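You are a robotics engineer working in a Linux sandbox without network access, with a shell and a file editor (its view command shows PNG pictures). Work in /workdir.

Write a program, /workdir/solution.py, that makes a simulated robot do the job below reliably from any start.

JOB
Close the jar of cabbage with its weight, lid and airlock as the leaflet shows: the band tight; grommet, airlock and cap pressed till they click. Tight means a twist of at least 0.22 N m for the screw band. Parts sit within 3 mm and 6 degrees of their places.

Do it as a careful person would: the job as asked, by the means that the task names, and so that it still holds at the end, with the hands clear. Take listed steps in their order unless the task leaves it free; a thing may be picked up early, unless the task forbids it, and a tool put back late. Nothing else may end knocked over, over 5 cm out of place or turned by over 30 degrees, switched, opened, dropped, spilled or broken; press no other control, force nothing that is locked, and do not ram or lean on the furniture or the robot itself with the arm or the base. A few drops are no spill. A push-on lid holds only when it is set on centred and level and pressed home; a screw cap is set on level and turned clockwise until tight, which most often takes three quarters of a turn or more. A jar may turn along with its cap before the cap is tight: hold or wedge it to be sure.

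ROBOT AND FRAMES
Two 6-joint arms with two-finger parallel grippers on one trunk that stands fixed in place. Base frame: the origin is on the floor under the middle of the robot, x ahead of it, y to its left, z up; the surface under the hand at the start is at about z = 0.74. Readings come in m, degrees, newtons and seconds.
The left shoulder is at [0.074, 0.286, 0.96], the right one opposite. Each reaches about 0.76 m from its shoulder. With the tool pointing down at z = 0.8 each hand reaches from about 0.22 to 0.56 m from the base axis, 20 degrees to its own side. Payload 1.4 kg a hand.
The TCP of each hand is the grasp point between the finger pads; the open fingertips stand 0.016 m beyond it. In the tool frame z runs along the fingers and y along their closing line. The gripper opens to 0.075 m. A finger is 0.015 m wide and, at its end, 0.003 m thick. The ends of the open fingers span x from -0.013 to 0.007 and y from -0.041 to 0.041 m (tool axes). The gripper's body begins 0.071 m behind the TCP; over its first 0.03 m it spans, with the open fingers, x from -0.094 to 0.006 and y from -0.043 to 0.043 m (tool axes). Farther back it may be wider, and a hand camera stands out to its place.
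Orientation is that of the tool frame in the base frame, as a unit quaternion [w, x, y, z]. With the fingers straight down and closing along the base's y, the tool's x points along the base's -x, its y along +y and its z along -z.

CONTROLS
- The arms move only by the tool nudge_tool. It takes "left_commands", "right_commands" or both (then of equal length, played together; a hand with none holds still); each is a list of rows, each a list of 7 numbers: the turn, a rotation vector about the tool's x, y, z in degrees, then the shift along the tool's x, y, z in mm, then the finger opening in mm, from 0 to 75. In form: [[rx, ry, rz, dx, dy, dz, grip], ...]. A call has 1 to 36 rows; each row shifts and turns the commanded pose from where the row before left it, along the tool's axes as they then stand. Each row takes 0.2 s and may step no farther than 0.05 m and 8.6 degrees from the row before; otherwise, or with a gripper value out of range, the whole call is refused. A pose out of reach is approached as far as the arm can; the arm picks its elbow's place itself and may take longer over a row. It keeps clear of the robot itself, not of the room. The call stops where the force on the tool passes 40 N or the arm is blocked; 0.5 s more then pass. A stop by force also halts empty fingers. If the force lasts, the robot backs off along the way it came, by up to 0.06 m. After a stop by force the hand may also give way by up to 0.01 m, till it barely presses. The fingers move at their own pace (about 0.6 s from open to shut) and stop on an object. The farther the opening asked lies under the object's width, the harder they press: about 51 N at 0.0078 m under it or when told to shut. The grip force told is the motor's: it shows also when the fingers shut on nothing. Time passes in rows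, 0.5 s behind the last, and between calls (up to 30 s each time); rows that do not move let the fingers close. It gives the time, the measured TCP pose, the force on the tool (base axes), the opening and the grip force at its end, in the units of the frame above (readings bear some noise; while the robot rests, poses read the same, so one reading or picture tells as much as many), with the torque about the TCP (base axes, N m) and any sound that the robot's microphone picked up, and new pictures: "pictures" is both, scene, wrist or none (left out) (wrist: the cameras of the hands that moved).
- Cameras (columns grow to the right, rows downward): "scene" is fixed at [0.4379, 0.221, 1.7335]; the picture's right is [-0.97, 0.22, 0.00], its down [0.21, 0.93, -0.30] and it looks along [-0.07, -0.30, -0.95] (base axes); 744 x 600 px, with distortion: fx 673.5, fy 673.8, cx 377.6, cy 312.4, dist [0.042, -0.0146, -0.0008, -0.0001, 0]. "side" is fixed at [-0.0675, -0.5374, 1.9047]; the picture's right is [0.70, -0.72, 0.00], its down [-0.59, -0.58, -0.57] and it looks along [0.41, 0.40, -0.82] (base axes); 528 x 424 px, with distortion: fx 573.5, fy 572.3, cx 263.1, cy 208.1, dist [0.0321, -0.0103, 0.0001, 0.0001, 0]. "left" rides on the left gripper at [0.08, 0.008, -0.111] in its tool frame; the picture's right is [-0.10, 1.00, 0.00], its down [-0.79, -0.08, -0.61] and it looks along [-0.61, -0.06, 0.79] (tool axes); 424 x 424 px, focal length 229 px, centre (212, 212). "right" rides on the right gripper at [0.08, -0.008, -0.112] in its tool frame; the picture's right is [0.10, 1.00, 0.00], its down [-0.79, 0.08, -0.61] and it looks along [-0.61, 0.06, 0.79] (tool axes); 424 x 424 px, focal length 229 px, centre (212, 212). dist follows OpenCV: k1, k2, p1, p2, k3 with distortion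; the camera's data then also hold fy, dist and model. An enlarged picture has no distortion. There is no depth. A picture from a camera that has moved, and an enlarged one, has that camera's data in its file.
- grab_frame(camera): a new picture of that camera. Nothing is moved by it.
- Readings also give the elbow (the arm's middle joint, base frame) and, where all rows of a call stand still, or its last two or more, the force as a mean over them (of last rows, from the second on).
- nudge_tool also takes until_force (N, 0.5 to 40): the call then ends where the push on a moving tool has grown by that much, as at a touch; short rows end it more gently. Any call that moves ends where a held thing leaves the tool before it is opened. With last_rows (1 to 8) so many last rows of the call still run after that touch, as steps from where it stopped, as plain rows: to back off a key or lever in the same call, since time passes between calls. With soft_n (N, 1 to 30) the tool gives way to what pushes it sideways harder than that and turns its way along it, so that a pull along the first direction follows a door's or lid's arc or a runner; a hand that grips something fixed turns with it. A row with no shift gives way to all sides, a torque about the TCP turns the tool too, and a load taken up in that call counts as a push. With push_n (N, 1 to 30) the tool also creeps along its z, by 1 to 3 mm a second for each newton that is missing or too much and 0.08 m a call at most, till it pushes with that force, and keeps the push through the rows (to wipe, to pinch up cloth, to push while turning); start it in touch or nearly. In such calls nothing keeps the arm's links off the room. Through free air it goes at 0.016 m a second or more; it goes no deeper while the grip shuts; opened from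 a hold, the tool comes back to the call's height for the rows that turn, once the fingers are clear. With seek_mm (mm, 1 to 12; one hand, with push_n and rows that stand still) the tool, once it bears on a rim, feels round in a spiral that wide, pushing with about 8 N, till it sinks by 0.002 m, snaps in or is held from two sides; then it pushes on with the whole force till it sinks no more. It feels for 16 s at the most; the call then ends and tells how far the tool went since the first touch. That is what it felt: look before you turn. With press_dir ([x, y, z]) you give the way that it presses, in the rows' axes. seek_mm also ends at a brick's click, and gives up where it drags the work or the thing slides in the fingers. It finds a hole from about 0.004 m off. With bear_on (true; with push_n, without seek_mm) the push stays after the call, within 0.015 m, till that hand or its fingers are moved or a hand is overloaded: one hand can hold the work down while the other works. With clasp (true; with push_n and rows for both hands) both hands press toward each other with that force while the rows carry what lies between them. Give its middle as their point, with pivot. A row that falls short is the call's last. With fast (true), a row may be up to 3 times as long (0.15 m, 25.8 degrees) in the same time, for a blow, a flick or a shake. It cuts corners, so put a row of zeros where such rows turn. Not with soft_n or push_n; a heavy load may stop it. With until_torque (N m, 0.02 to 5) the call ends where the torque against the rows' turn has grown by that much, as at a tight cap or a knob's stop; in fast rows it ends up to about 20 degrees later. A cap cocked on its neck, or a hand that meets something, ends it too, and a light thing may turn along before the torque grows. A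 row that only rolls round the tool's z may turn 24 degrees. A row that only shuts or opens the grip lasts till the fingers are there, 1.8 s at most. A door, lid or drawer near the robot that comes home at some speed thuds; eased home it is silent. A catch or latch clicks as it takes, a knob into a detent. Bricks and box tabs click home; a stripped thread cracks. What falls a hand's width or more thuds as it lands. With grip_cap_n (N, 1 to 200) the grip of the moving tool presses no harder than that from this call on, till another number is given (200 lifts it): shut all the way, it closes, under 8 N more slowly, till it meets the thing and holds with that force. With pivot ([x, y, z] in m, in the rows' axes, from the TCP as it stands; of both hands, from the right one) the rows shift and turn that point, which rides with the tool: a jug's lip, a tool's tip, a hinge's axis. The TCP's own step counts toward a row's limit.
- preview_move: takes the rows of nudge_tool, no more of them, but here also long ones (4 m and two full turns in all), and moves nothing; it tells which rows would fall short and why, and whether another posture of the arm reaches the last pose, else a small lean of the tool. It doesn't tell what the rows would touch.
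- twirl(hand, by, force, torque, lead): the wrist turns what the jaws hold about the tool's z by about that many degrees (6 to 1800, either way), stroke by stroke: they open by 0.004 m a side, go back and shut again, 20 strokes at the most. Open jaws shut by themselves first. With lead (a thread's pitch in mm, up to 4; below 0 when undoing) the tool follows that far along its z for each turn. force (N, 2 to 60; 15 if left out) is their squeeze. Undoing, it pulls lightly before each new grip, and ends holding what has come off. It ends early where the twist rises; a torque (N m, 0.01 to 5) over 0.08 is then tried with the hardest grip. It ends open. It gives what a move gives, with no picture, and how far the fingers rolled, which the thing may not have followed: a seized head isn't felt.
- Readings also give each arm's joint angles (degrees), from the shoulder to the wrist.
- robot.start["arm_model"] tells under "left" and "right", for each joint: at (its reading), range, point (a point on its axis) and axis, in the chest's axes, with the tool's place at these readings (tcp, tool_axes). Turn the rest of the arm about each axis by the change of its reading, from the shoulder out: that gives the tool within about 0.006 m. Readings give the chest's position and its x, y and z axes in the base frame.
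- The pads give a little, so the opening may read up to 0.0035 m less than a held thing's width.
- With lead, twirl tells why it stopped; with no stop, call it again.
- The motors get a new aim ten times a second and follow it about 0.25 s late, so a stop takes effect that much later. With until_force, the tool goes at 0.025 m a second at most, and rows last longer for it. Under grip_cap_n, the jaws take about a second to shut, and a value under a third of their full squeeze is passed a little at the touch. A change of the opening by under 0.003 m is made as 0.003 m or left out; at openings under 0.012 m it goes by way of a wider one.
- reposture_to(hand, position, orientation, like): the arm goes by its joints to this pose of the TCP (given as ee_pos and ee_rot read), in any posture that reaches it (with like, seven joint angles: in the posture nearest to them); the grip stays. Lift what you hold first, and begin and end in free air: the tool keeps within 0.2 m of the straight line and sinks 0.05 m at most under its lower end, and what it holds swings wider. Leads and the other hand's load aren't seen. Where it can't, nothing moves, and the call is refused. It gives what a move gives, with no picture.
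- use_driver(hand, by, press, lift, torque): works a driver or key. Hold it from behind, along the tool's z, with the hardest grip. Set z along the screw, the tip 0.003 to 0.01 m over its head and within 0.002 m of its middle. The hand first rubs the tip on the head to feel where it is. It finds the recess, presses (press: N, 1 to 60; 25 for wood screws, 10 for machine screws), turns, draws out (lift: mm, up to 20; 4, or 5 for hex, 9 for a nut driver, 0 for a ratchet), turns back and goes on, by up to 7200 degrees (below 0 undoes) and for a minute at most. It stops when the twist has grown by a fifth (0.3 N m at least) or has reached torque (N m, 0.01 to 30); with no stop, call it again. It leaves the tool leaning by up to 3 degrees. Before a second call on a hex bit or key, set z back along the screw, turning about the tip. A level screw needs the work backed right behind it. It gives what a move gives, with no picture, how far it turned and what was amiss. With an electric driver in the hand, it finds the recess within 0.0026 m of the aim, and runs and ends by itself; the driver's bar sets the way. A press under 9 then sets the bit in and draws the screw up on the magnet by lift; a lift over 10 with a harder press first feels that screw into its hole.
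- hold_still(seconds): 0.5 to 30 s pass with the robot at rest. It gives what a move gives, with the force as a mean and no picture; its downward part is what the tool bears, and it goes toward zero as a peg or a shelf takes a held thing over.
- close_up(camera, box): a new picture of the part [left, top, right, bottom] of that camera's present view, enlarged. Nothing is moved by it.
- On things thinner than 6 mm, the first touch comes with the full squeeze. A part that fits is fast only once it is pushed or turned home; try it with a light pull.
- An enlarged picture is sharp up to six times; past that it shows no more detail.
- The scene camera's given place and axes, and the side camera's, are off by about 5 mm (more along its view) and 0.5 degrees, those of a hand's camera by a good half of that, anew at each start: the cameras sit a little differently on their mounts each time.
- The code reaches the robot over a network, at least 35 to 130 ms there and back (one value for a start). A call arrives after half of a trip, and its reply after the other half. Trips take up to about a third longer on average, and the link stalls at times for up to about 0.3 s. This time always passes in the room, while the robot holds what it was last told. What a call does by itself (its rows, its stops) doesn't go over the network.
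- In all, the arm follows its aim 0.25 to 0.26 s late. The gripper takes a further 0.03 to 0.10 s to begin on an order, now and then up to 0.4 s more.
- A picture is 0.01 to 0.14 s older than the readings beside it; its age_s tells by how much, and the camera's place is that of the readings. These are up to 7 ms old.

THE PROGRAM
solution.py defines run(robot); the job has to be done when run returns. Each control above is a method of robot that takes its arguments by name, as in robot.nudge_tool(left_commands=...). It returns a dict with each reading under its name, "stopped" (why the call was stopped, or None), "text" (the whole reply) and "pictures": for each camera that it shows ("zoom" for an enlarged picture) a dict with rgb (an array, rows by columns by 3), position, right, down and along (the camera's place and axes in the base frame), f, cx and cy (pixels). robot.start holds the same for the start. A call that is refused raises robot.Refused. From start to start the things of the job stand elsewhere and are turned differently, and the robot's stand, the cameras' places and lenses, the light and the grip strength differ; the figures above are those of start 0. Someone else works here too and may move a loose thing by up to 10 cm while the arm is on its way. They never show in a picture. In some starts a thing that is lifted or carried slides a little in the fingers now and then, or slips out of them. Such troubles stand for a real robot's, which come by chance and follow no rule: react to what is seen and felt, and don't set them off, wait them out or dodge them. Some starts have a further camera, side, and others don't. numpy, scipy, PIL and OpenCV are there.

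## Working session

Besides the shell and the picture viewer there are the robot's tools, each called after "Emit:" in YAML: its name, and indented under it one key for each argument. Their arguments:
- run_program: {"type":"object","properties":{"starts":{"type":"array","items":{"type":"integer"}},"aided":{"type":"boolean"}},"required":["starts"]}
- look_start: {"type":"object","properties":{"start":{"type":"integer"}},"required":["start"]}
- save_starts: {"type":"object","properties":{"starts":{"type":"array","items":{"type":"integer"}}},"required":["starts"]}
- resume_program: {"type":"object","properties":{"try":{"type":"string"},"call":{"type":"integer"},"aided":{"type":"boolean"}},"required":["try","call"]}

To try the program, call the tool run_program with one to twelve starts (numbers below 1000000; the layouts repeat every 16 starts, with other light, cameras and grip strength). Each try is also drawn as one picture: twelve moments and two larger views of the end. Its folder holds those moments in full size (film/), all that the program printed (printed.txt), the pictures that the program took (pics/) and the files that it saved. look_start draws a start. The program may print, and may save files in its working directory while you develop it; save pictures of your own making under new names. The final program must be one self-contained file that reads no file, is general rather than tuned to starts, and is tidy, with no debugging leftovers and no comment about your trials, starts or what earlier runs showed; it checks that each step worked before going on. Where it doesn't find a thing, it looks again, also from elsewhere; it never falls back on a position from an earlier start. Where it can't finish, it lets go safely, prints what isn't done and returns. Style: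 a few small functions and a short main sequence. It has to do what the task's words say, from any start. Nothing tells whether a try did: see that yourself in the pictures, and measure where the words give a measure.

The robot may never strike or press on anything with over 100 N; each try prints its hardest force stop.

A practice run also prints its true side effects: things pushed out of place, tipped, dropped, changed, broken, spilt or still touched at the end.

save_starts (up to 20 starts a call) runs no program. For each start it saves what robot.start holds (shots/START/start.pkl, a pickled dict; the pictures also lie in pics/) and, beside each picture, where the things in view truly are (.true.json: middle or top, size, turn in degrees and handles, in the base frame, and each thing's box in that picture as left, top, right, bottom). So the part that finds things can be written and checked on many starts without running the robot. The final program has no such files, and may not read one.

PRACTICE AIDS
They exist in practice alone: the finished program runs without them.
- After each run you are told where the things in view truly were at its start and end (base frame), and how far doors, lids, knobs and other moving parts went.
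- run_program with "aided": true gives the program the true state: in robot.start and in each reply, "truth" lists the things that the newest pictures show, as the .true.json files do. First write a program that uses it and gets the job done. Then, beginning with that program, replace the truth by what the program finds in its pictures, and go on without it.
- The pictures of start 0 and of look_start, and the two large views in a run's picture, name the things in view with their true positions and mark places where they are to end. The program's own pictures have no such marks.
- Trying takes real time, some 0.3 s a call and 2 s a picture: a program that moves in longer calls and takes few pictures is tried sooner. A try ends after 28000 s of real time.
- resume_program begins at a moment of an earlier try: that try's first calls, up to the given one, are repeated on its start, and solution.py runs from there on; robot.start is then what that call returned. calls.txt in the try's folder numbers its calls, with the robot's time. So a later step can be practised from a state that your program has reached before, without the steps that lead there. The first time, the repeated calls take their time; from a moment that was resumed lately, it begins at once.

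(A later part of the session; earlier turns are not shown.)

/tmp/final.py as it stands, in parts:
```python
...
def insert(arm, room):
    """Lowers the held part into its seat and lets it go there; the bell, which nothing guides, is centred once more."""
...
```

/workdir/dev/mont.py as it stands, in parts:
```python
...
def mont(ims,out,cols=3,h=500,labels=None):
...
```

View /workdir/runs/055_start146/film.png

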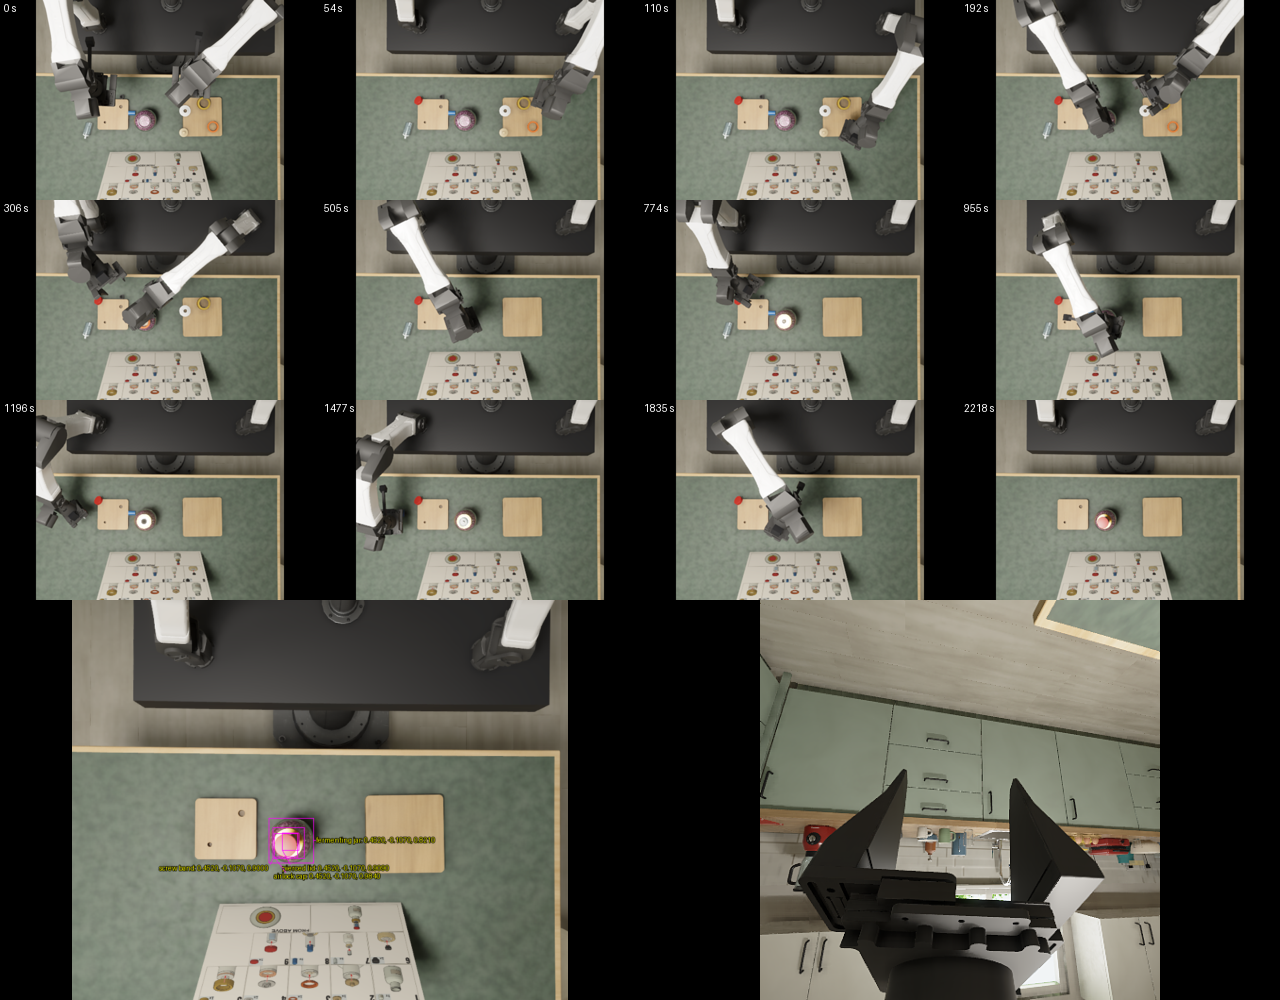

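```bash
cd /workdir; cat runs/055_start146/printed.txt | cut -c1-200 | tail; awk '$1>1020' runs/055_start146/calls.txt | grep -v nudge_tool | awk '{printf "%s:%s:%s ", $1,$2,substr($4,1,5)}'; echo; cat dev/mont.py; cat dev/wrap.py; cat src/d_parts.py
```

```text
body: the right arm was stopped: stopped in row 2 (right hand): the held thing left the tool; the commanded pose is now the measured one
body: the body is not seen on the jar
bell: the jar is not seen where it was
the jar is closed
1022:1668.6:close 1023:1669.7:close 1027:1675.6:close 1028:1677.0:close 1034:1696.8:close 1035:1697.3:close 1036:1697.7:close 1037:1698.2:close 1038:1698.7:close 1039:1699.2:close 1040:1699.8:close 1044:1716.0:close 1045:1718.3:close 1053:1739.2:close 1062:1748.2:close 1067:1752.7:close 1093:1785.5:close 1094:1786.0:close 1098:1802.5:close 1099:1804.8:close 1106:1825.0:close 1118:1836.5:close 1120:1838.5:close 1152:1873.2:close 1153:1873.9:close 1157:1890.1:close 1158:1892.8:close 1165:1912.9:close 1171:1919.7:close 1175:1923.3:close 1207:1958.1:close 1208:1958.8:close 1212:1975.1:close 1213:1977.5:close 1217:1996.5:close 1218:1997.1:close 1219:1997.3:close 1221:2004.3:close 1222:2004.5:close 1224:2012.3:close 1225:2012.8:close 1227:2025.3:close 1228:2025.7:close 1240:2043.9:close 1243:2055.0:close 1244:2057.3:close 1251:2065.9:close 1252:2067.1:close 1261:2075.2:close 1262:2076.3:close 1264:2079.0:close 1265:2080.0:close 1272:2086.8:close 1273:2087.9:close 1275:2090.3:close 1276:2091.5:close 1278:2094.0:close 1279:2095.1:close 1296:2110.3:close 1297:2111.3:close 1310:2124.2:close 1311:2125.4:close 1320:2144.1:close 1324:2148.8:close 1326:2150.7:close 1348:2178.4:close 1349:2179.2:close 1353:2195.7:close 1354:2198.0:close 
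import sys,pickle,numpy as np,cv2
def mont(ims,out,cols=3,h=500,labels=None):
    T=[]
    for i,im in enumerate(ims):
        s=h/im.shape[0]; im=cv2.resize(np.ascontiguousarray(im),None,fx=s,fy=s,interpolation=cv2.INTER_AREA if s<1 else cv2.INTER_CUBIC)
        cv2.putText(im,str(labels[i] if labels else i),(4,16),0,0.5,(255,255,0),1); T.append(im)
    w=max(t.shape[1] for t in T); rows=-(-len(T)//cols)
    M=np.zeros((rows*h,cols*w,3),np.uint8)
    for i,t in enumerate(T): M[i//cols*h:i//cols*h+t.shape[0],i%cols*w:i%cols*w+t.shape[1]]=t[:h]
    cv2.imwrite(out,M[...,::-1])
if __name__=='__main__':
    L=pickle.load(open(sys.argv[1]+'/log.pkl','rb')); idx=eval(sys.argv[2]); idx=list(idx)
    mont([L[i]['pic']['rgb'] for i in idx],'/tmp/m.png',int(sys.argv[3]) if len(sys.argv)>3 else 3,int(sys.argv[4]) if len(sys.argv)>4 else 500,[f"{i} {L[i]['tag']}" for i in idx])


# ================================================================ dev wrapper
import os, pickle, contextlib, traceback, sys, time, zlib
np.set_printoptions(precision=2, suppress=True, linewidth=200)
TN={'fermenting jar':'jar','clay weight':'weight','sealing ring':'ring','pierced lid':'lid','screw band':'band','rubber grommet':'grommet','airlock body':'body','float bell':'bell','airlock cap':'cap','lid board':'lid board','airlock board':'airlock board','airlock leaflet':'leaflet'}
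class Spy:
    def __init__(s, robot):
        s._r = robot; s.start = robot.start; s.Refused = robot.Refused; s.n = 0; s.truth = {}
        s._f = open('log.pkl', 'wb'); s._put('start', {}, robot.start)
    def _put(s, name, kw, r):
        e = dict(r)
        if e.get('pictures'): e['pictures'] = {k: dict(p, rgb=cv2.imencode('.png', p['rgb'])[1]) for k, p in e['pictures'].items()}
        pickle.dump((name, kw, e), s._f); s._f.flush()
        for t in r.get('truth') or []:
            if t['name'] in TN: s.truth[TN[t['name']]] = t
    def __getattr__(s, name):
        def call(**kw):
            r = getattr(s._r, name)(**kw); s.n += 1; s._put(name, kw, r)
            if r.get('stopped') or r.get('heard'): print(f'  [{s.n}] STOPPED:' if r.get('stopped') else f'  [{s.n}]', r['stopped'] or '', r.get('heard') or '')
            return r
        return call
_main = run
def run(robot):
    global SPY
    with open('out.txt', 'w', buffering=1) as f, contextlib.redirect_stdout(f):
        SPY = Spy(robot); t0 = time.process_time()
        try: _main(SPY)
        except BaseException: traceback.print_exc(file=f)
        print('calls', SPY.n, 'cpu', round(time.process_time() - t0))
_vi = View.__init__
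def _init(s, *a, **k): _vi(s, *a, **k); s.gains = a[1] if len(a) > 1 else 1; s.n = SPY.n if 'SPY' in globals() else 0
View.__init__ = _init
_fit = fit
def fit(views, shape, T, prior, slack=1.5 * MM, who=None):
    m = _fit(views, shape, T, prior, slack)
    if who not in ('polish', '<genexpr>', '<listcomp>', 'recognise') and 'SPY' in globals():
        nm = lambda sh: next((k for k, v in SHAPES.items() if v is sh), None) or ([(nm(a), b) for a, b in sh.members] if hasattr(sh, 'members') else 2 * getattr(sh, 'half', 0))
        with open('fits.pkl', 'ab') as f:
            pickle.dump((who, nm(shape), [(v.n, v.camera, [(nm(a), b) for a, b in v.screens]) for v in views], T, tuple(m)), f)
    return m
def _fmt(T0,T): return difference(T,T0)/np.repeat([MM,RAD],3)
def _trace(name,after=None,before=None):
    f=globals().get(name)
    if f is None: return
    def safe(h,*a,**k):
        try: h and h(*a,**k)
        except Exception as e: print('trace error',name,repr(e))
    def g(*a,**k):
        safe(before,*a,**k)
        try: r=f(*a,**k)
        except Failed: _last['failed']=name;raise
        safe(after,r,*a,**k)
        return r
    globals()[name]=g
_last={}
_fit2=fit
def fit(views,shape,T,prior,slack=1.5*MM):
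    m=_fit2(views,shape,T,prior,slack,who=sys._getframe(1).f_code.co_name);_last.update(m=m,T=T,views=views,shape=shape);return m
def P_(*a): print(f'  [{SPY.n}]',*a)
def tr_(name):
    t,j=SPY.truth.get(name),SPY.truth.get('jar')
    return '' if not t or not j else f"TRUE {np.round(np.array(t['centre'])*1000-np.array(j['centre'])*[1000,1000,0]-[0,0,740+SHAPES[name].height*500])} t{t['tilt']}"
def rel_(room,name): return np.round((room[name][:3,3]-room['jar'][:3,3]*[1,1,0])/MM-[0,0,740+SHAPES[name].height*500],1),f't{angle(room[name][:3,2],UP)/RAD:.0f}'
def save_(cell,tag):
    pickle.dump(([{k:v for k,v in a.__dict__.items() if k not in('robot','other','wide','load')} for a in cell.arms+cell.cameras],dict(cell.room),SPY.start,SPY.n),open(f'state_{tag}.pkl','wb'))
def _rec(r,views,room,name,spot):
    b=r[0];riv=next((x for x in r if angle(x.pose[:3,2],b.pose[:3,2])>25*RAD),b)
    P_('recognise',name,len(views),f'sh {b.share:.2f} ev {b.evidence:.1f} riv {riv.evidence:.1f} t{angle(b.pose[:3,2],UP)/RAD:.0f}',b.pose[:2,3])
_trace('recognise',_rec)
_trace('install',None,lambda cell,name:(print('=====',name,SPY.n,'cpu',round(time.process_time())),save_(cell,name)))
_trace('locate',lambda r,cell,name:P_('located',name,*rel_(cell.room,name),tr_(name)))
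_trace('match_jar',lambda m,cam,room,*a:P_('jar',round(m.share,2),(m.pose-room.stack()[1])[:2,3]/MM,*[SPY.truth['jar'][k] for k in('centre','yaw','tilt') if 'jar' in SPY.truth]))
_trace('plan',lambda m,arms,room,name:P_('NO PLAN') if m is None else P_('plan',m.arm.side,'lean',round(np.arctan2(-m.pick[2,0],-m.pick[2,2])/RAD),'w',m.width/MM,m.pick[:3,3]/MM,'value',round(m.value,2),None if m.place is None else (m.place[:3,3],m.place[:3,2])))
_trace('register',lambda r,arm,room,*a:P_('register',arm.side,round(judge(r,*room.stack())[0],2),((arm.shift-_last['shift'])/MM).round(1),'elbow',round(arm.joints[2]/RAD)),lambda arm,*a:_last.update(shift=arm.shift))
_trace('measure',lambda m,views,room,name,*a:P_('  measure',name,[round(float(judge(v,SHAPES[name],m.pose)[0]),2) for v in views],'moved',_fmt(room[name],m.pose)[:5].round(1),'at',*rel_(Room(room,**{name:m.pose}),name),tr_(name)))
_trace('aim_at',lambda r,arm,room,name:P_('aim',name,round(_last['m'].share,2),*rel_(room,name),tr_(name)))
_trace('take',lambda r,room,name,move:P_('took',name,'width',round(move.arm.width/MM,1),move.arm.reply[move.arm.side+'_grip_force']))
_trace('lower',lambda r,arm,T,*a:P_('lowered, left',round(r/MM,1),_fmt(T,arm.pose()).round(1)))
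_trace('inspect',lambda r,cell,name,*a:P_('INSPECT',name,np.round(off_seat(cell.room,name),1),tr_(name)))
_trace('pressing_pose',lambda r,*a:P_('pressing',r[0].side,'lean',round(angle(-r[1][:3,2],UP)/RAD),'most',round(r[2])))
_trace('longest_stroke',lambda r,*a:P_('stroke',r[0].arm.side,'lean',round(np.arctan2(-r[0].pick[2,0],-r[0].pick[2,2])/RAD),round(r[1]/RAD)))
_trace('turn_stroke',lambda r,arm,start,axis,stroke,tw:P_('turned',round(r/RAD),np.array(tw[-6:]),'off',_fmt(turned(start,-r*UP,axis),arm.pose())[:3].round(1)))
_bear=Arm.bear
def _b(s,poses,force,point,ahead=0.):
    r=_bear(s,poses,force,point,ahead)
    with open('bear.txt','a') as f: print(SPY.n,sys._getframe(1).f_code.co_name,force,r,_fmt(poses[-1],s.pose()).round(1),s.reply[s.side+'_force'],s.reply[s.side+'_ft_torque'],round(s.width/MM,1),s.reply.get('heard') or '',file=f)
    return r
Arm.bear=_b
if os.path.exists('/workdir/dev/resume.txt'):
    _path,_part,*_parts=open('/workdir/dev/resume.txt').read().split()
    def survey(cell):
        A,R,start,n=pickle.load(open(f'/workdir/runs/{_path}/state_{_part}.pkl','rb'))
        for a,d in zip(cell.arms+cell.cameras,A): a.__dict__.update(d)
        cell.room.update(R);SPY.n=n;open('first.txt','w').write(str(n))
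    def warm_up(arm,room): pass
    _ci=Cell.__init__
    def _c(s,robot): robot.start=pickle.load(open(f'/workdir/runs/{_path}/state_{_part}.pkl','rb'))[2];_ci(s,robot)
    Cell.__init__=_c
    _install=install
    def install(cell,name):
        if name in _parts if _parts else PARTS.index(name)>=PARTS.index(_part): _install(cell,name)
# ---------------------------------------------------------------- the things of the job

SHAPES = {
    'jar': Turned([(0, 0, -1), (48, 0, 0), (48, 87, 0), (47, 95, 0), (43.8, 102.7, 0), (38.4, 109, 0), (32.4, 113.5, 0),
                   (26, 117.4, 0.8), (26, 162, 0.25), (22.3, 162, -1), (43.8, 80, 0), (43.7, 87, 0), (42.7, 94, 0), (40, 100.5, 0),
                   (35.5, 105.8, 0), (29.8, 110.2, 0), (21.8, 115, 0), (21.8, 138.3, 1), (0, 138.3, -1)],
                  [(48, 0, 113), (28, 113, 158, 22.3), (26, 158, 162, 22.3)],
                  [(0, 0), (43.5, 0), (43, 90), (39.5, 100.5), (33, 107.5), (21.5, 115), (21.5, 138), (0, 138)]),
    'weight': Turned([(0, 0, 0), (18.6, 0, 0), (20.1, 0.6, 0), (21, 2, 0), (21, 9.3, 0), (20.1, 10.7, 0), (18.6, 11.2, 0),
                      (7, 11.2, 0.4), (7, 19.6, 0), (6.4, 20.8, 0), (5, 21.3, 0), (0, 21.3, 0)], [(21, 0, 11), (7, 11, 21)]),
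    'ring': Turned([(19, 0, 0.7), (20.1, 0, 0.7), (21.5, 5, 0.3), (26, 5, 0.7), (26, 9, 0.7), (19, 9, 0.7)],
                   [(21.5, 0, 5, 19), (26, 5, 9, 19)]),
    'lid': Turned([(8, 0, 0.7), (17, 0, 0.7), (18, 5, 0.3), (26, 5, 0.7), (26, 6.9, 0.7), (12.5, 6.9, 0.5),
                   (12.5, 15.9, 0.7), (8, 15.9, 0.7)], [(18, 0, 5), (26, 5, 7), (12.5, 7, 16)]),
    'band': Turned([(27.9, 0, 0.7), (30, 0, 0.7), (30, 17, 0), (29.1, 21, 0.7), (21.1, 21, 0.7), (21.1, 18, 0.7),
                    (27.5, 18, 0.1)], [(30, 0, 21)]),
    'grommet': Turned([(4.7, 0, 0.7), (6.25, 0, 0.7), (7.1, 2.9, 0), (7.1, 8, 0.3), (10.55, 8, 0.7), (10.55, 17, 0.7),
                       (5.85, 17, 0.7)], [(7, 0, 8), (10.5, 8, 17)]),
    'body': Turned([(0, 0, 0), (3.1, 0, 0.3), (4.4, 1.8, 0), (4.4, 14, 0.3), (12, 14, 0.6), (17, 20, 0.7), (17, 74, 0.5),
                    (14.2, 74, 0.5), (14.2, 20, -1), (3.9, 20, 0), (3.9, 53.4, 0), (2.8, 56, 0.8), (0, 56, 0)],
                   [(4.5, 0, 14), (14, 14, 17), (17, 17, 74)],
                   [(0, 0), (3.1, 0), (4.4, 1.8), (4.4, 14), (12, 14), (17, 20), (3.9, 20), (3.9, 53.4), (2.8, 56), (0, 56)]),
    'bell': Turned([(9, 0, 0.7), (11, 0, 0.7), (11, 30, 0), (10.85, 31.7, 0.3), (9.6, 32, 0), (0, 32, 0), (0, 30, 0),
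                    (9, 30, 0)], [(11, 0, 32)]),
    'cap': Turned([(18.4, 0, 0.7), (20.5, 0, 0.7), (20.5, 11, 0), (20.3, 12.1, 0.7), (0, 12.1, 0), (0, 9, 0),
                   (17.5, 9, 0.2)], [(20.5, 0, 12)]),
    'lid board': Board(0.18), 'airlock board': Board(0.14), 'leaflet': Leaflet()}

PARTS = ['weight', 'ring', 'lid', 'band', 'grommet', 'body', 'bell', 'cap']
BOARDS = ['lid board', 'airlock board']
RESTS = {'weight': [0, 143, 180], 'ring': [0, 180], 'lid': [0, 180], 'band': [0, 90, 180], 'grommet': [0, 63, 90, 180],
         'body': [0, 90, 180], 'bell': [0, 90, 180], 'cap': [0, 90, 180]}  # tilts at which they lie on the flat
WOOD = np.array([210, 183, 143])
COLOURS = {  # from shade to glare, in a light in which the boards look like WOOD
    'jar': [(70, 35, 52), (135, 70, 105), (200, 150, 178)],
    'weight': [(150, 135, 105), (205, 190, 155), (223, 207, 176), (232, 224, 208)],
    'ring': [(150, 65, 22), (205, 105, 45), (227, 143, 83), (228, 175, 135)],
    'lid': [(70, 68, 66), (140, 136, 130), (231, 226, 216), (250, 250, 250)],
    'band': [(80, 60, 18), (128, 98, 29), (200, 165, 70), (233, 221, 177)],
    'grommet': [(20, 18, 17), (45, 42, 40), (100, 94, 88)],
    'body': [(120, 128, 128), (166, 176, 173), (235, 235, 232)],
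    'bell': [(35, 65, 100), (81, 131, 174), (125, 167, 192), (174, 195, 210)],
    'cap': [(130, 25, 20), (196, 59, 42), (225, 129, 119), (230, 175, 168)],
    'leaflet': [(150, 148, 142), (235, 231, 222)],
    **dict.fromkeys(BOARDS, [(70, 52, 32), (150, 125, 90), WOOD, (226, 206, 175)])}
```

```bash
cd /workdir; sed -n 135,215p src/i_handle.py; cat dev/b4.py
```

```text
def lower(arm, T, guided=0.0):
    """Lowers the tool to T, or till a light push moves it no farther; the last stretch may be guided. Gives what is left."""
    force, left = 0, (arm.pose() - T)[2, 3]
    while left > 0.5 * MM and force < 6:
        if not arm.bear([T], force, arm.tip, min(left, 3 * MM)):
            raise Failed(f'the {arm.side} hand could not be lowered')
        before, left = left, (arm.pose() - T)[2, 3]
        arm.correct((0.5 if left > guided else 0.15) * difference(T, arm.pose()) * [1, 1, 0, 0.5, 0.5, 0.5])
        force += before - left < MM
    arm.bear([T], force / 2, arm.tip)
    return (arm.pose() - T)[2, 3]


def let_go(arm, room):
    """Opens the fingers, a little higher up if they are hemmed in, and backs off."""
    load, grip = arm.load, arm.grip
    room[load.name], arm.load = arm.pose() @ load.pose, None
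    arm.set_grip(load.opening)
    if arm.width < load.opening - 4 * MM:
        arm.set_grip(grip)
        arm.settle(shifted(arm.pose(), 0.008 * UP), 2 * MM)
        arm.set_grip(load.opening)
    arm.relax()
    arm.glide(backed(arm.goal, 0.06))


def set_down(arm, room, places):
    """Sets the held part down in the handiest of some poses; tells whether any was within reach."""
    way = held_way(arm)
    values = np.array([rate([arm], room, way, T)[0, 0] - norm((T - arm.pose())[:2, 3]) for T in places])
    if not np.isfinite(values).any():
        return False
    place, spin = np.unravel_index(values.argmax(), values.shape)
    tool = places[place] @ way.poses[0, spin]
    arm.travel(room, arm.solve(shifted(tool, 0.04 * UP)))
    arm.find_itself(room)
    arm.settle(shifted(tool, 0.008 * UP), 1.5 * MM)
    lower(arm, shifted(tool, -0.002 * UP), 0.005)
    let_go(arm, room)
    return True


def put_aside(arm, room):
    """Sets the held part down wherever it can be: at rest if possible, else tilted and low over the ground."""
    name = arm.load.name
    for tilts, drop in ((None, 0), (None, 0.01), ([25, 50], 0.005), ([25, 50, 75, 110, 145], 0.025)):
        if set_down(arm, room, rests(room, name, tilts, drop)):
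            return
    raise Failed(f'there is no place to set the {name} down')


# ---------------------------------------------------------------- bringing a part to its seat

def sight(arm, room, reach):
    """Measures where the held part is with respect to its seat, looking again more widely if need be."""
    name, base = arm.load.name, SEATS[arm.load.name].base
    for reach in (reach, 0.012):
        views = [register(a, room, reach, mouth(with_load(room, arm), name)[2]) for a in (arm, arm.other)]
        if base != 'jar':
            room[base] = measure(views, with_load(room, arm), base, MM).pose
        match = measure(views, with_load(room, arm), name, reach, np.outer([0, -0.12, 0.12, -0.25, 0.25], arm.pose()[:3, 1]))
        if match.share > 0.45:
            arm.load = arm.load._replace(pose=np.linalg.inv(arm.pose()) @ match.pose)
            return
    raise Failed(f'the {name} is not seen in the fingers')


def over(arm, room, height):
    """The tool pose at which the held part is upright over its seat, its foot at this height."""
    return nearest_spin(seat_pose(room, arm.load.name, height), np.linalg.inv(arm.load.pose), arm.goal)


def line_up(arm, room):
    """Brings the held part over its seat, and the other hand's camera beside it."""
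    name, way = arm.load.name, held_way(arm)
    values = rate_seat([arm], room, way, name)[0, 0]
    spins = [spin for spin in np.argsort(-values) if values[spin] > -np.inf]
    arm.travel(room, *arm.solve(seat_pose(room, name, SEATS[name].touch + 15) @ way.poses[0, spins[:9:3]]))
    register(arm, room, 0.018, mouth(with_load(room, arm), name)[2])
    watch(arm.other, with_load(room, arm), mouth(room, SEATS[name].base))
exec(open('/workdir/dev/lib.py').read())
import re
for d in sorted(sum([glob.glob(f'/workdir/runs/{k}_start*') for k in sys.argv[1:]],[])):
    t=open(d+'/out.txt').read()
    if 'INSPECT bell' not in t: continue
    s=t[t.index('===== bell'):t.index('INSPECT bell')+200]
    try: n=int(re.findall(r'\[(\d+)\] lowered',s)[-1]);pl=re.findall(r'plan (\w+) lean (\S+)',s)[-1]
    except: continue
    ms=re.findall(r'\[(\d+)\]   measure (bell|body) .* at \[(.*?)\] t(\d+)',s);body=np.array([m for m in ms if m[1]=='body'][-1][2].split(),float)
    land=np.array(next(m for m in ms if m[1]=='bell' and int(m[0])>n)[2].split(),float)-body
    f=open(d+'/log.pkl','rb')
    for i in range(n+2):
        e=pickle.load(f)
        tr={TN[x['name']]:x for x in e[2].get('truth') or [] if x['name'] in TN}
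        if i==n: R=read_pose(e[2],pl[0])[:3,:3];pre=np.subtract(tr['bell']['centre'],tr['body']['centre'])*1000;tl=tr['bell']['tilt']
    y=unit(R[:,1]*[1,1,0]);x=np.cross(y,UP);x*=np.sign(x@R[:,2]);M=np.array([x,y])
    print(d[-3:],pl[0][0],pl[1],'pre',(M@pre).round(1),'z',pre[2].round(),'t',tl,'land',(M@land).round(1),'left',re.findall(r'lowered, left (\S+) (\[.*\])',s)[-1][1])
```

```bash
cd /workdir; ls runs/055_start146/pics | grep png | sort -n | tail -n 62 | tr '\n' ' '; python3 - <<'E'
import sys,cv2,glob
sys.path.insert(0,'/workdir/dev')
from mont import mont
ns=[1044,1045,1098,1099,1157,1158,1212,1213,1353,1354]
ims=[];L=[]
for n in ns:
    f=glob.glob(f'/workdir/runs/055_start146/pics/{n}_*.png')
    if f: ims.append(cv2.imread(f[0])[...,::-1]);L.append(n)
mont(ims,'/tmp/m.png',4,420,L)
E
```

```text
1099_zoom.png 1100_zoom.png 1101_zoom.png 1102_zoom.png 1106_zoom.png 1107_zoom.png 1115_zoom.png 1125_zoom.png 1130_zoom.png 1156_zoom.png 1157_zoom.png 1161_zoom.png 1162_zoom.png 1169_zoom.png 1182_zoom.png 1184_zoom.png 1216_zoom.png 1217_zoom.png 1221_zoom.png 1222_zoom.png 1229_zoom.png 1235_zoom.png 1239_zoom.png 1272_zoom.png 1273_zoom.png 1277_zoom.png 1278_zoom.png 1282_zoom.png 1283_zoom.png 1284_zoom.png 1286_zoom.png 1287_zoom.png 1289_zoom.png 1290_zoom.png 1292_zoom.png 1293_zoom.png 1306_zoom.png 1309_zoom.png 1310_zoom.png 1317_zoom.png 1318_zoom.png 1327_zoom.png 1328_zoom.png 1330_zoom.png 1331_zoom.png 1338_zoom.png 1339_zoom.png 1341_zoom.png 1342_zoom.png 1344_zoom.png 1345_zoom.png 1362_zoom.png 1363_zoom.png 1376_zoom.png 1377_zoom.png 1387_zoom.png 1391_zoom.png 1393_zoom.png 1415_zoom.png 1416_zoom.png 1420_zoom.png 1421_zoom.png 
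```

View /tmp/m.png

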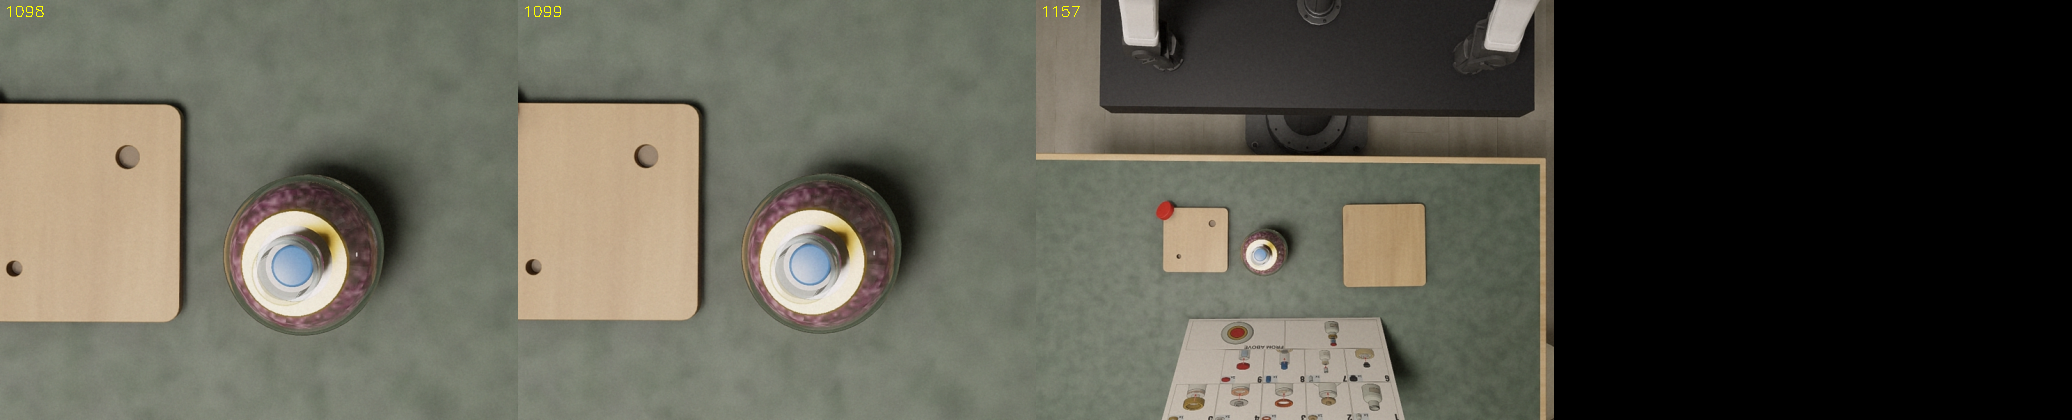

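```bash
cd /workdir; python3 - <<'E'
import sys,cv2,glob
sys.path.insert(0,'/workdir/dev')
from mont import mont
ns=[1106,1107,1161,1162,1221,1222,1277,1278,1420,1421]
ims=[];L=[]
for n in ns:
    f=glob.glob(f'/workdir/runs/055_start146/pics/{n}_*.png')
    if f: im=cv2.imread(f[0])[...,::-1];ims.append(im);L.append(n)
mont(ims,'/tmp/m.png',4,400,L)
E
awk '$1>940 && $1<=1060' runs/055_start146/calls.txt | grep -v nudge_tool | awk '{printf "%s:%s ", $1,$2}'
```

```text
952:1590.7 955:1602.4 956:1604.7 962:1611.7 963:1612.8 979:1626.7 980:1627.9 992:1638.8 993:1639.9 1003:1649.1 1004:1650.3 1009:1655.2 1010:1656.4 1014:1660.5 1015:1661.7 1022:1668.6 1023:1669.7 1027:1675.6 1028:1677.0 1034:1696.8 1035:1697.3 1036:1697.7 1037:1698.2 1038:1698.7 1039:1699.2 1040:1699.8 1044:1716.0 1045:1718.3 1053:1739.2 
```

View /tmp/m.png

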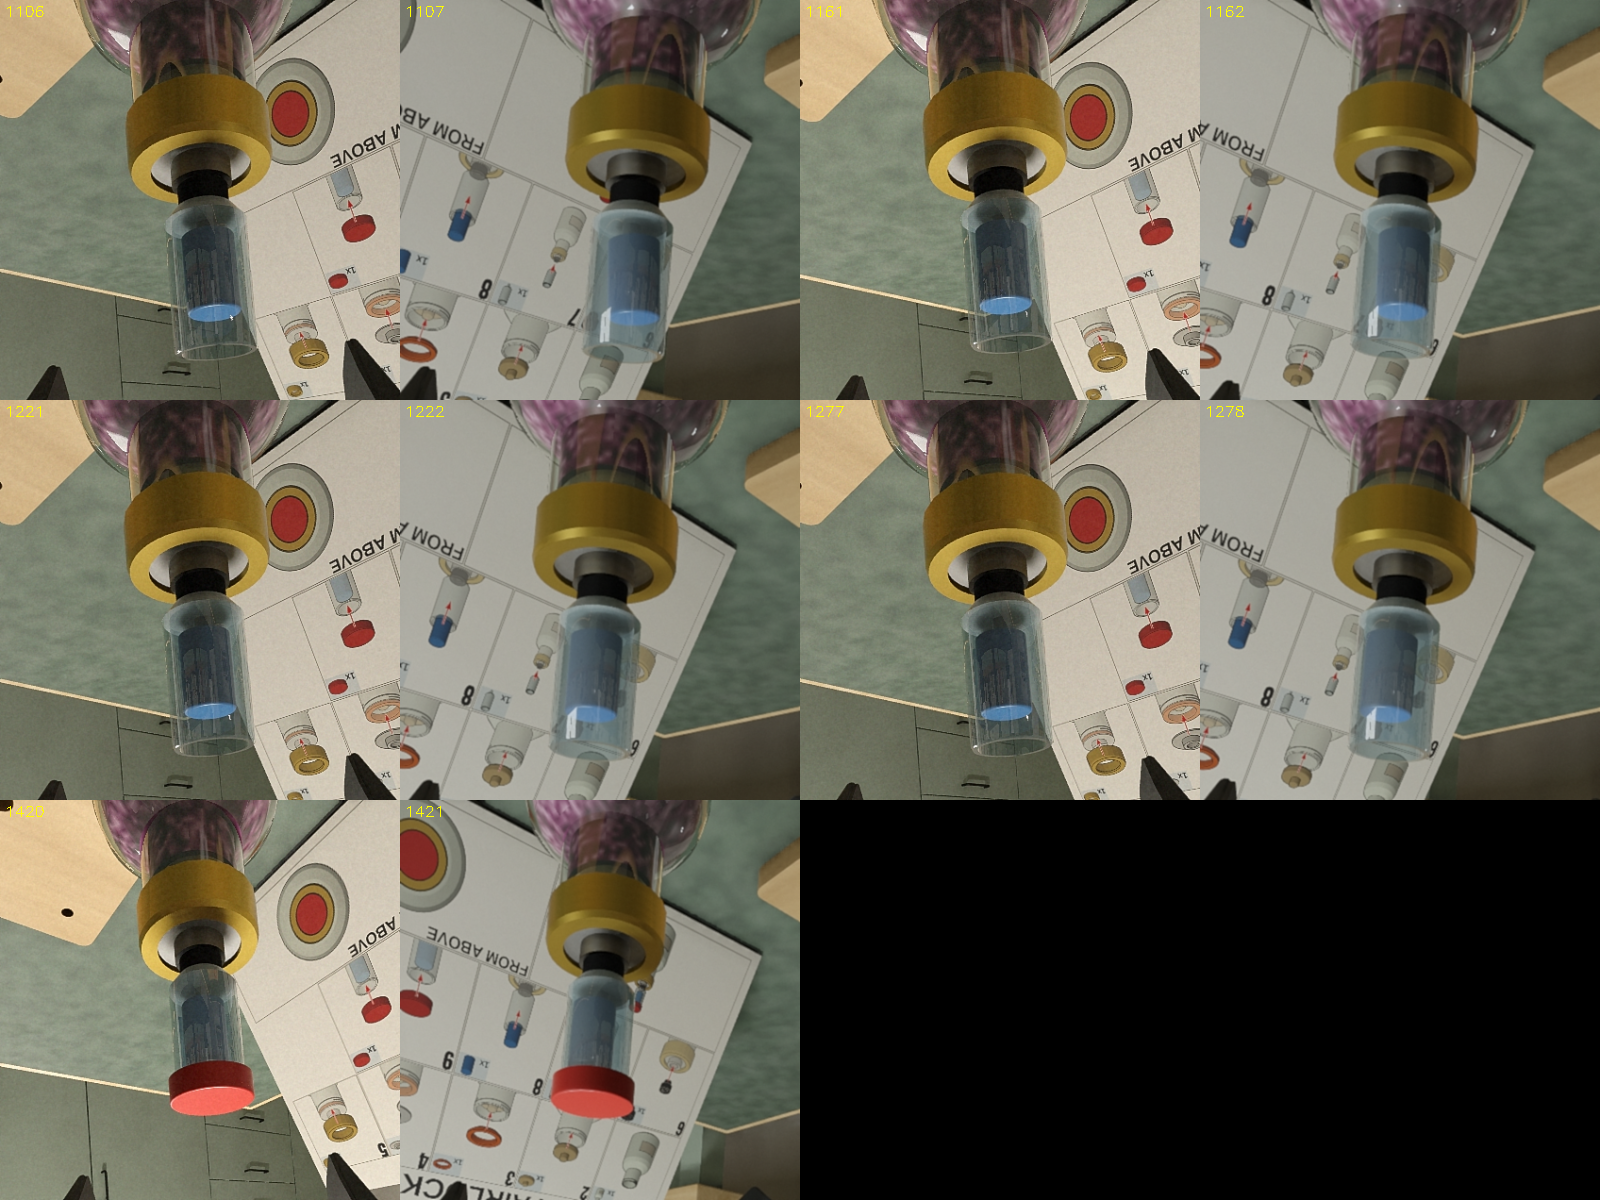

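```bash
cd /workdir; cat src/c_view.py; cat dev/lib.py; cat runs/055_start146/pics/1278_zoom.json
```

```text
# ---------------------------------------------------------------- fitting shapes to pictures

def likeness(rgb, colours, tolerance):
    """How near each pixel is to a range of colours, 0 to 1."""
    def features(c):
        return np.log(np.float32(c) + 8) @ np.float32([[1, 0, 0], [-1, -1, 0.15], [0, 1, 0]])
    pixels, ends, least = features(rgb), features(colours), np.inf
    for a, b in zip(ends[:-1], ends[1:]):
        nearest = a + np.clip((pixels - a) @ (b - a) / np.sum((b - a) ** 2), 0, 1)[..., None] * (b - a)
        least = np.minimum(least, norm(pixels - nearest) / (tolerance * (1 + 2.5 * norm(nearest[..., :2]))))
    return np.exp(-0.5 * least ** 2)


class View:
    """A picture without distortion, the camera's place, and the things that may hide others in it."""

    def __init__(self, picture, gains=1.0):
        self.R = rot(rotvec(np.c_[picture['right'], picture['down'], picture['along']]))
        self.eye, self.screens = np.array(picture['position']), []
        self.f, self.centre = picture['f'], np.array([picture['cx'], picture['cy']]) - 0.5
        self.rgb = cv2.GaussianBlur(picture['rgb'].astype(np.float32), (0, 0), 1.0) * np.float32(gains)
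        self.extent, self.tint, self.maps = np.array(self.rgb.shape[1::-1]), np.ones_like(self.rgb[..., 0]), {}

    @property
    def camera(self):
        return frame(self.R, self.eye)

    @camera.setter
    def camera(self, T):
        self.R, self.eye = T[:3, :3], T[:3, 3]

    def favour(self, colours):
        """From now on edges count less where none of these colours is near."""
        self.maps, self.tint = {}, 0.4 + 0.6 * cv2.dilate(np.float32(likeness(self.rgb, colours, 0.07)), np.ones((9, 9)))
        return self

    def showing(self, seen, T):
        """A copy whose camera is moved so that what it shows at the pose seen lies at T."""
        view = copy(self)
        view.eye = self.eye + (T - seen)[:3, 3]
        view.screens = [(screen, shifted(S, (T - seen)[:3, 3])) for screen, S in self.screens]
        return view

    def pixel(self, X):
        d = (X - self.eye) @ self.R
        return self.centre + self.f * d[..., :2] / np.maximum(d[..., 2:], 1e-3)

    def scale(self, X):
        return self.f / np.maximum((X - self.eye) @ self.R[:, 2], 1e-3)

    def ray(self, u):
        u = (u - self.centre) / self.f
        return np.concatenate([u, np.ones_like(u[..., :1])], -1) @ self.R.T

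    def at_height(self, u, z):
        ray = self.ray(u)
        return self.eye + ray * (z - self.eye[2]) / np.minimum(ray[..., 2:], -1e-3)

    def box(self, centre, radius):
        """The part of the picture that shows a ball, or None."""
        u, r = self.pixel(centre), radius * self.scale(centre) / (unit(centre - self.eye) @ self.R[:, 2])
        low, high = np.maximum(u - r, 0), np.minimum(u + r, self.extent)
        return [int(v) for v in (*low, *high)] if (high - low).min() > max(0.7 * r, 8) else None

    def outline(self, shape, T, screened=True):
        """A shape's edge points, their pixels, normals and weights, and the share that is in sight."""
        X, tangents, weights = shape.edges(carry(np.linalg.inv(T), self.eye))
        X, tangents = carry(T, X), tangents @ T[:3, :3].T
        u = self.pixel(X)
        normals = unit(self.pixel(X + 1e-4 * tangents) - u)[:, ::-1] * [-1, 1]
        seen = (np.abs(u - self.extent / 2) < self.extent / 2 - 4).all(1) | (not screened)
        seen &= ~hidden(X, self.eye, self.screens if screened else ())
        return X[seen], u[seen], normals[seen], weights[seen], weights[seen].sum() / weights.sum()

    def crossings(self, u, normals, reach):
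        """The four clearest edges along each normal: their offsets and strengths."""
        steps = np.arange(-reach, reach + 1)
        line = np.float32(u[:, None] + np.arange(-reach - 5, reach + 6)[:, None] * normals[:, None])
        across = np.float32(normals[:, None, ::-1] * [-2.5, 2.5])
        profile = sum(cv2.remap(self.rgb, line + k * across, None, cv2.INTER_LINEAR, borderMode=cv2.BORDER_REPLICATE)
                      for k in (-1, 0, 1)) / 3
        slope = norm(profile[:, 2:] - profile[:, :-2]) / 2
        before, here, after = slope[:, 3:-5], slope[:, 4:-4], slope[:, 5:-3]
        offsets = steps + np.clip(0.5 * (before - after) / np.minimum(before - 2 * here + after, -1e-9), -0.5, 0.5)
        relief = np.maximum(here - np.minimum(slope[:, :-8], slope[:, 8:]), 0) / (profile[:, 5:-5].mean(2) + 40)
        strengths = (here >= before) * (here > after) * relief ** 2 / (relief ** 2 + 0.014 ** 2)
        best = np.argsort(-strengths, 1)[:, :4]
        return np.take_along_axis(offsets, best, 1), np.take_along_axis(strengths, best, 1)

    def directions(self, shrink):
        """Maps of how clearly an edge runs through each pixel, for twelve directions of its normal."""
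        small = cv2.resize(np.log(self.rgb + 20), None, fx=shrink, fy=shrink, interpolation=cv2.INTER_AREA)
        gx, gy = cv2.Sobel(small, -1, 1, 0) / 8, cv2.Sobel(small, -1, 0, 1) / 8
        xx, yy, xy = (gx * gx).sum(2), (gy * gy).sum(2), (gx * gy).sum(2)
        maps = [((xx - yy) * np.cos(t) + 2 * xy * np.sin(t)) / (xx + yy + 0.035 ** 2) for t in np.arange(12) * np.pi / 6]
        return np.maximum(np.float32(maps), 0) ** 2 * cv2.resize(self.tint, xx.shape[::-1], interpolation=cv2.INTER_AREA)


def belief(shift, tilt, spin=1e-4, axis=UP):
    """The information matrix of a pose known to within these spreads (m, rad)."""
    H = np.diag(np.r_[np.ones(3) / np.square(shift), np.ones(3) / tilt ** 2])
    H[3:, 3:] += np.outer(axis, axis) * (1 / spin ** 2 - 1 / tilt ** 2)
    return H


def difference(A, B):
    return np.r_[(A - B)[:3, 3], rotvec(A[:3, :3] @ B[:3, :3].T)]


Match = namedtuple('Match', 'pose share evidence')


def fit(views, shape, T, prior, slack=1.5 * MM):
    """Moves a shape on to the edges in the views, held toward T by the prior."""
    home = T
    for stage in (1, 0.55, 0.3, 0.15):
        terms, step = [], np.zeros(6)
        for view in views:
            X, u, normals, weights, _ = view.outline(shape, T)
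            if len(X) >= 12:
                spread, d = max(stage * slack * view.scale(T[:3, 3]), 1.0), (X - view.eye) @ view.R
                offsets, strengths = view.crossings(u, normals, int(2.5 * spread) + 2)
                J = np.c_[normals, -np.sum(normals * d[:, :2], 1) / d[:, 2]] * view.f / d[:, 2:] @ view.R.T
                terms.append((np.c_[J, np.cross(X - T[:3, 3], J)] / spread, offsets / spread, strengths, weights))
        if not terms:
            break
        J, offsets, strengths, weights = map(np.concatenate, zip(*terms))
        for s in (1, 1, 0.85, 0.7, 0.7):
            match = strengths * np.exp(-0.5 * ((offsets - (J @ step)[:, None]) / s) ** 2)
            total = match.sum(1) + 1e-9
            weighted = J.T * weights * total / (total + 0.25) * np.minimum(1, 1.5 * strengths.max(1)) / (9 * s * s)
            step = np.linalg.solve(weighted @ J + prior, weighted @ ((match * offsets).sum(1) / total) + prior @ difference(home, T))
        T = shifted(turned(T, step[3:], T[:3, 3]), step[:3])
    verdicts = np.array([judge(view, shape, T) for view in views])
    return Match(T, verdicts[:, 0].mean(), verdicts[:, 1].sum())


def judge(view, shape, T):
    """What share of a shape's edges the view shows, and by how much those outweigh the missing ones."""
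    X, u, normals, weights, in_sight = view.outline(shape, T)
    if len(X) < 12:
        return 0.0, -1.0
    pitch = shape.step * view.scale(T[:3, 3])
    spread = max(0.13 * pitch, 1.0)
    offsets, strengths = view.crossings(u, normals, int(2.5 * spread) + 2)
    match = (strengths * np.exp(-0.5 * (offsets / spread) ** 2)).max(1)
    apart = u[:, None] - u
    crowd = np.exp(-0.5 * (np.sum(apart * normals, 2) / (1.5 * spread)) ** 2 - 0.5 * (norm(apart) / pitch) ** 2)
    weights = weights / crowd.sum(1)
    return match @ weights / weights.sum() * min(1, in_sight / 0.3), (match - 0.3) @ weights * shape.step / shape.size


def slide(view, shape, poses, reach, grain=0.45):
    """Slides each pose across the picture to where its edges match best; gives the scores and the poses there."""
    scale = view.scale(poses[0][:3, 3])
    shrink = round(min(1, 1 / (grain * shape.step * scale)), 2)
    maps = view.maps[shrink] = view.maps[shrink] if shrink in view.maps else view.directions(shrink)
    r = int(reach * scale * shrink) + 1
    limit, maps = np.array(maps.shape[:0:-1]) + r, np.pad(maps, ((0, 0), (2 * r + 1,) * 2, (2 * r + 1,) * 2))
    scores, found = [], []
    for T in poses:
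        _, u, normals, weights, _ = view.outline(shape, T, screened=False)
        way = np.round(np.arctan2(normals[:, 1], normals[:, 0]) * 12 / np.pi).astype(int) % 12
        u = np.clip(np.round((u + 0.5) * shrink - 0.5), -r - 1, limit).astype(int) + r + 1
        score = np.zeros((2 * r + 1, 2 * r + 1), np.float32)
        for (x, y), k, w in zip(u.tolist(), way.tolist(), weights.tolist()):
            score += w * maps[k, y:y + 2 * r + 1, x:x + 2 * r + 1]
        offset = (np.array(np.unravel_index(score.argmax(), score.shape))[::-1] - r) / shrink
        scores.append(score.max() / weights.sum())
        found.append(shifted(T, view.R[:, :2] @ offset / view.scale(T[:3, 3])))
    return np.array(scores), np.array(found)


def sweep(view, shape, poses, reach, grain=0.45):
    """The poses, slid on to the picture's edges, the best first."""
    scores, found = slide(view, shape, poses, reach, grain)
    return found[np.argsort(-scores)]


import glob,pickle,sys,json,time,os
for _f in sorted(glob.glob('/workdir/src/*.py')): exec(compile(open(_f).read(),_f,'exec'))
sys.path.insert(0,'/workdir/dev')
from mont import mont
np.set_printoptions(precision=2,suppress=True,linewidth=200)
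TN={'fermenting jar':'jar','clay weight':'weight','sealing ring':'ring','pierced lid':'lid','screw band':'band','rubber grommet':'grommet','airlock body':'body','float bell':'bell','airlock cap':'cap','lid board':'lid board','airlock board':'airlock board','airlock leaflet':'leaflet'}
def truth(n):
    t={}
    for k in (n%16,n%16+16):
        for f in glob.glob(f'/workdir/shots/{k}/pics/*.true.json'):
            t.update({TN[x['name']]:x for x in json.load(open(f))['things'] if x['name'] in TN})
    return t
def overlay(v,items,crop=None,z=1,gamma=0.7):
    im=cv2.resize((255*(v.rgb/255.)**gamma).astype(np.uint8),None,fx=z,fy=z,interpolation=cv2.INTER_CUBIC)
    for sh,T in items:
        X,u,n,w,_=v.outline(sh,T)
        for p,k in zip((u+.5)*z-.5,w): cv2.circle(im,tuple(np.round(p*16).astype(int)),10,(0,255,0) if k>=1 else (255,0,255),-1,cv2.LINE_AA,4)
    if crop:
        sh,T=items[0];r=sh.size*v.scale(T[:3,3])*crop*z;c=v.pixel(T[:3,3])*z
        im=cv2.warpAffine(im,np.array([[1,0,int(r-c[0])],[0,1,int(r-c[1])]],float),(int(2*r),int(2*r)))
    return im
def grid(v,T,R,H,k=8,gamma=.7):
    a=T[:3,2];e=unit(np.cross(a,v.eye-T[:3,3]));r,h=np.meshgrid(np.arange(-R*k,R*k)/k,np.arange((H+5)*k,-5*k,-1)/k)
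    u=v.pixel(T[:3,3]+(r[...,None]*e+(h[...,None]-H/2)*a)*MM).astype(np.float32)
    im=cv2.remap((255*(v.rgb/255)**gamma).astype(np.uint8),u,None,cv2.INTER_CUBIC)
    for hh in range(0,int(H)+5,5):
        y=int((H+5-hh)*k);cv2.putText(im,str(hh),(0,y+4),0,.4,(255,255,0))
        for rr in range(-int(R//5)*5,int(R),5): cv2.circle(im,(int((R+rr)*k),y),1,(255,0,0),-1)
    return im
def sub(f,a,b):
    s=open(f).read();assert a in s,(f,a);open(f,'w').write(s.replace(a,b))
def dots(v,sh,T,crop=1.25,size=330,more=()):
    z=size/(2*crop*sh.size*v.scale(T[:3,3]));c=v.pixel(T[:3,3]);A=np.array([[z,0,size/2-c[0]*z],[0,z,size/2-c[1]*z]])
    im=cv2.warpAffine(np.clip(255*(v.rgb/255)**.8,0,255).astype(np.uint8),A,(size,size),flags=cv2.INTER_CUBIC)
    for sh,T in [(sh,T),*more]:
      X,u,n,w,_=v.outline(sh,T)
      if len(X)==0: continue
      sp=max(.13*sh.step*v.scale(T[:3,3]),1);o,s=v.crossings(u,n,int(2.5*sp)+2);m=(s*np.exp(-.5*(o/sp)**2)).max(1)
      for p,k in zip(u@A[:,:2].T+A[:,2],m): cv2.circle(im,tuple(np.round(p*16).astype(int)),20,(int(255*(1-k)),int(255*k),0),-1,cv2.LINE_AA,4)
    return im
def load(run):
    L=[];f=open(f'/workdir/runs/{run}/log.pkl','rb')
    while True:
        try: e=pickle.load(f)
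        except Exception: return L
        for p in (e[2].get('pictures') or {}).values(): p['rgb']=cv2.imdecode(p['rgb'],1)
        L.append(e)
def shape_of(k): return SHAPES[k] if isinstance(k,str) else Stack([(shape_of(a),b) for a,b in k]) if isinstance(k,list) else Fingers(k)
def fits(run):
    L=load(run);out=[];f=open(f'/workdir/runs/{run}/fits.pkl','rb');sh=shape_of
    first=int(open(f'/workdir/runs/{run}/first.txt').read()) if os.path.exists(f'/workdir/runs/{run}/first.txt') else 0
    while True:
        try: who,name,V,T,m=pickle.load(f)
        except EOFError: return out
        views=[]
        for n,C,S in V:
            v=View(L[n-first][2]['pictures']['zoom']);v.camera=C;v.screens=[(sh(a),b) for a,b in S];v.n=n;views.append(v)
        out.append((who,name,views,T,Match(*m)))
def state(path):
    A,R,start,n=pickle.load(open(path,'rb'))
    class Rb: pass
    r=Rb();r.start=start
    arms=[Arm(r,s) for s in('right','left')];arms[0].other,arms[1].other=arms[1],arms[0]
    for a,d in zip(arms,A): a.__dict__.update(d)
    return arms,Room(R)
def show(run,pick=lambda who,name,n:True,size=330,cols=4,crop=1.3):
    ims=[];lab=[]
    for who,name,V,T,m in fits(run):
        nm=name if isinstance(name,str) else 'stack' if isinstance(name,list) else 'fingers'
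        if pick(who,nm,V[0].n):
            for v in V: ims.append(dots(v,shape_of(name),m.pose,crop=crop,size=size));lab.append(f'{v.n} {who} {nm} {m.share:.2f}')
    mont(ims,'/tmp/m.png',cols,size,lab)
def dataset(n):
    run=os.path.basename(glob.glob(f'/workdir/runs/0[23][90]_start{n}')[0]);L=load(run)
    room,surveyed,tr,d,data=pickle.load(open(f'/workdir/runs/{run}/views.pkl','rb'));out={}
    for k,V in data.items():
        out[k]=[]
        for i,C,g,S in V:
            v=View(L[i][2]['pictures']['zoom'],g);v.camera=C;v.screens=[(shape_of(a),b) for a,b in S];v.n=i;out[k].append(v)
    return Room(room),out,{TN[t['name']]:t for t in L[0][2]['truth']},L
{"position": [0.2254, -0.3061, 1.0636], "right": [-0.7101, 0.7016, -0.0585], "down": [0.0658, 0.1487, 0.9866], "along": [0.701, 0.6969, -0.1518], "f": 822.0, "cx": 240.7, "cy": 519.2, "age_s": 0.036}
```

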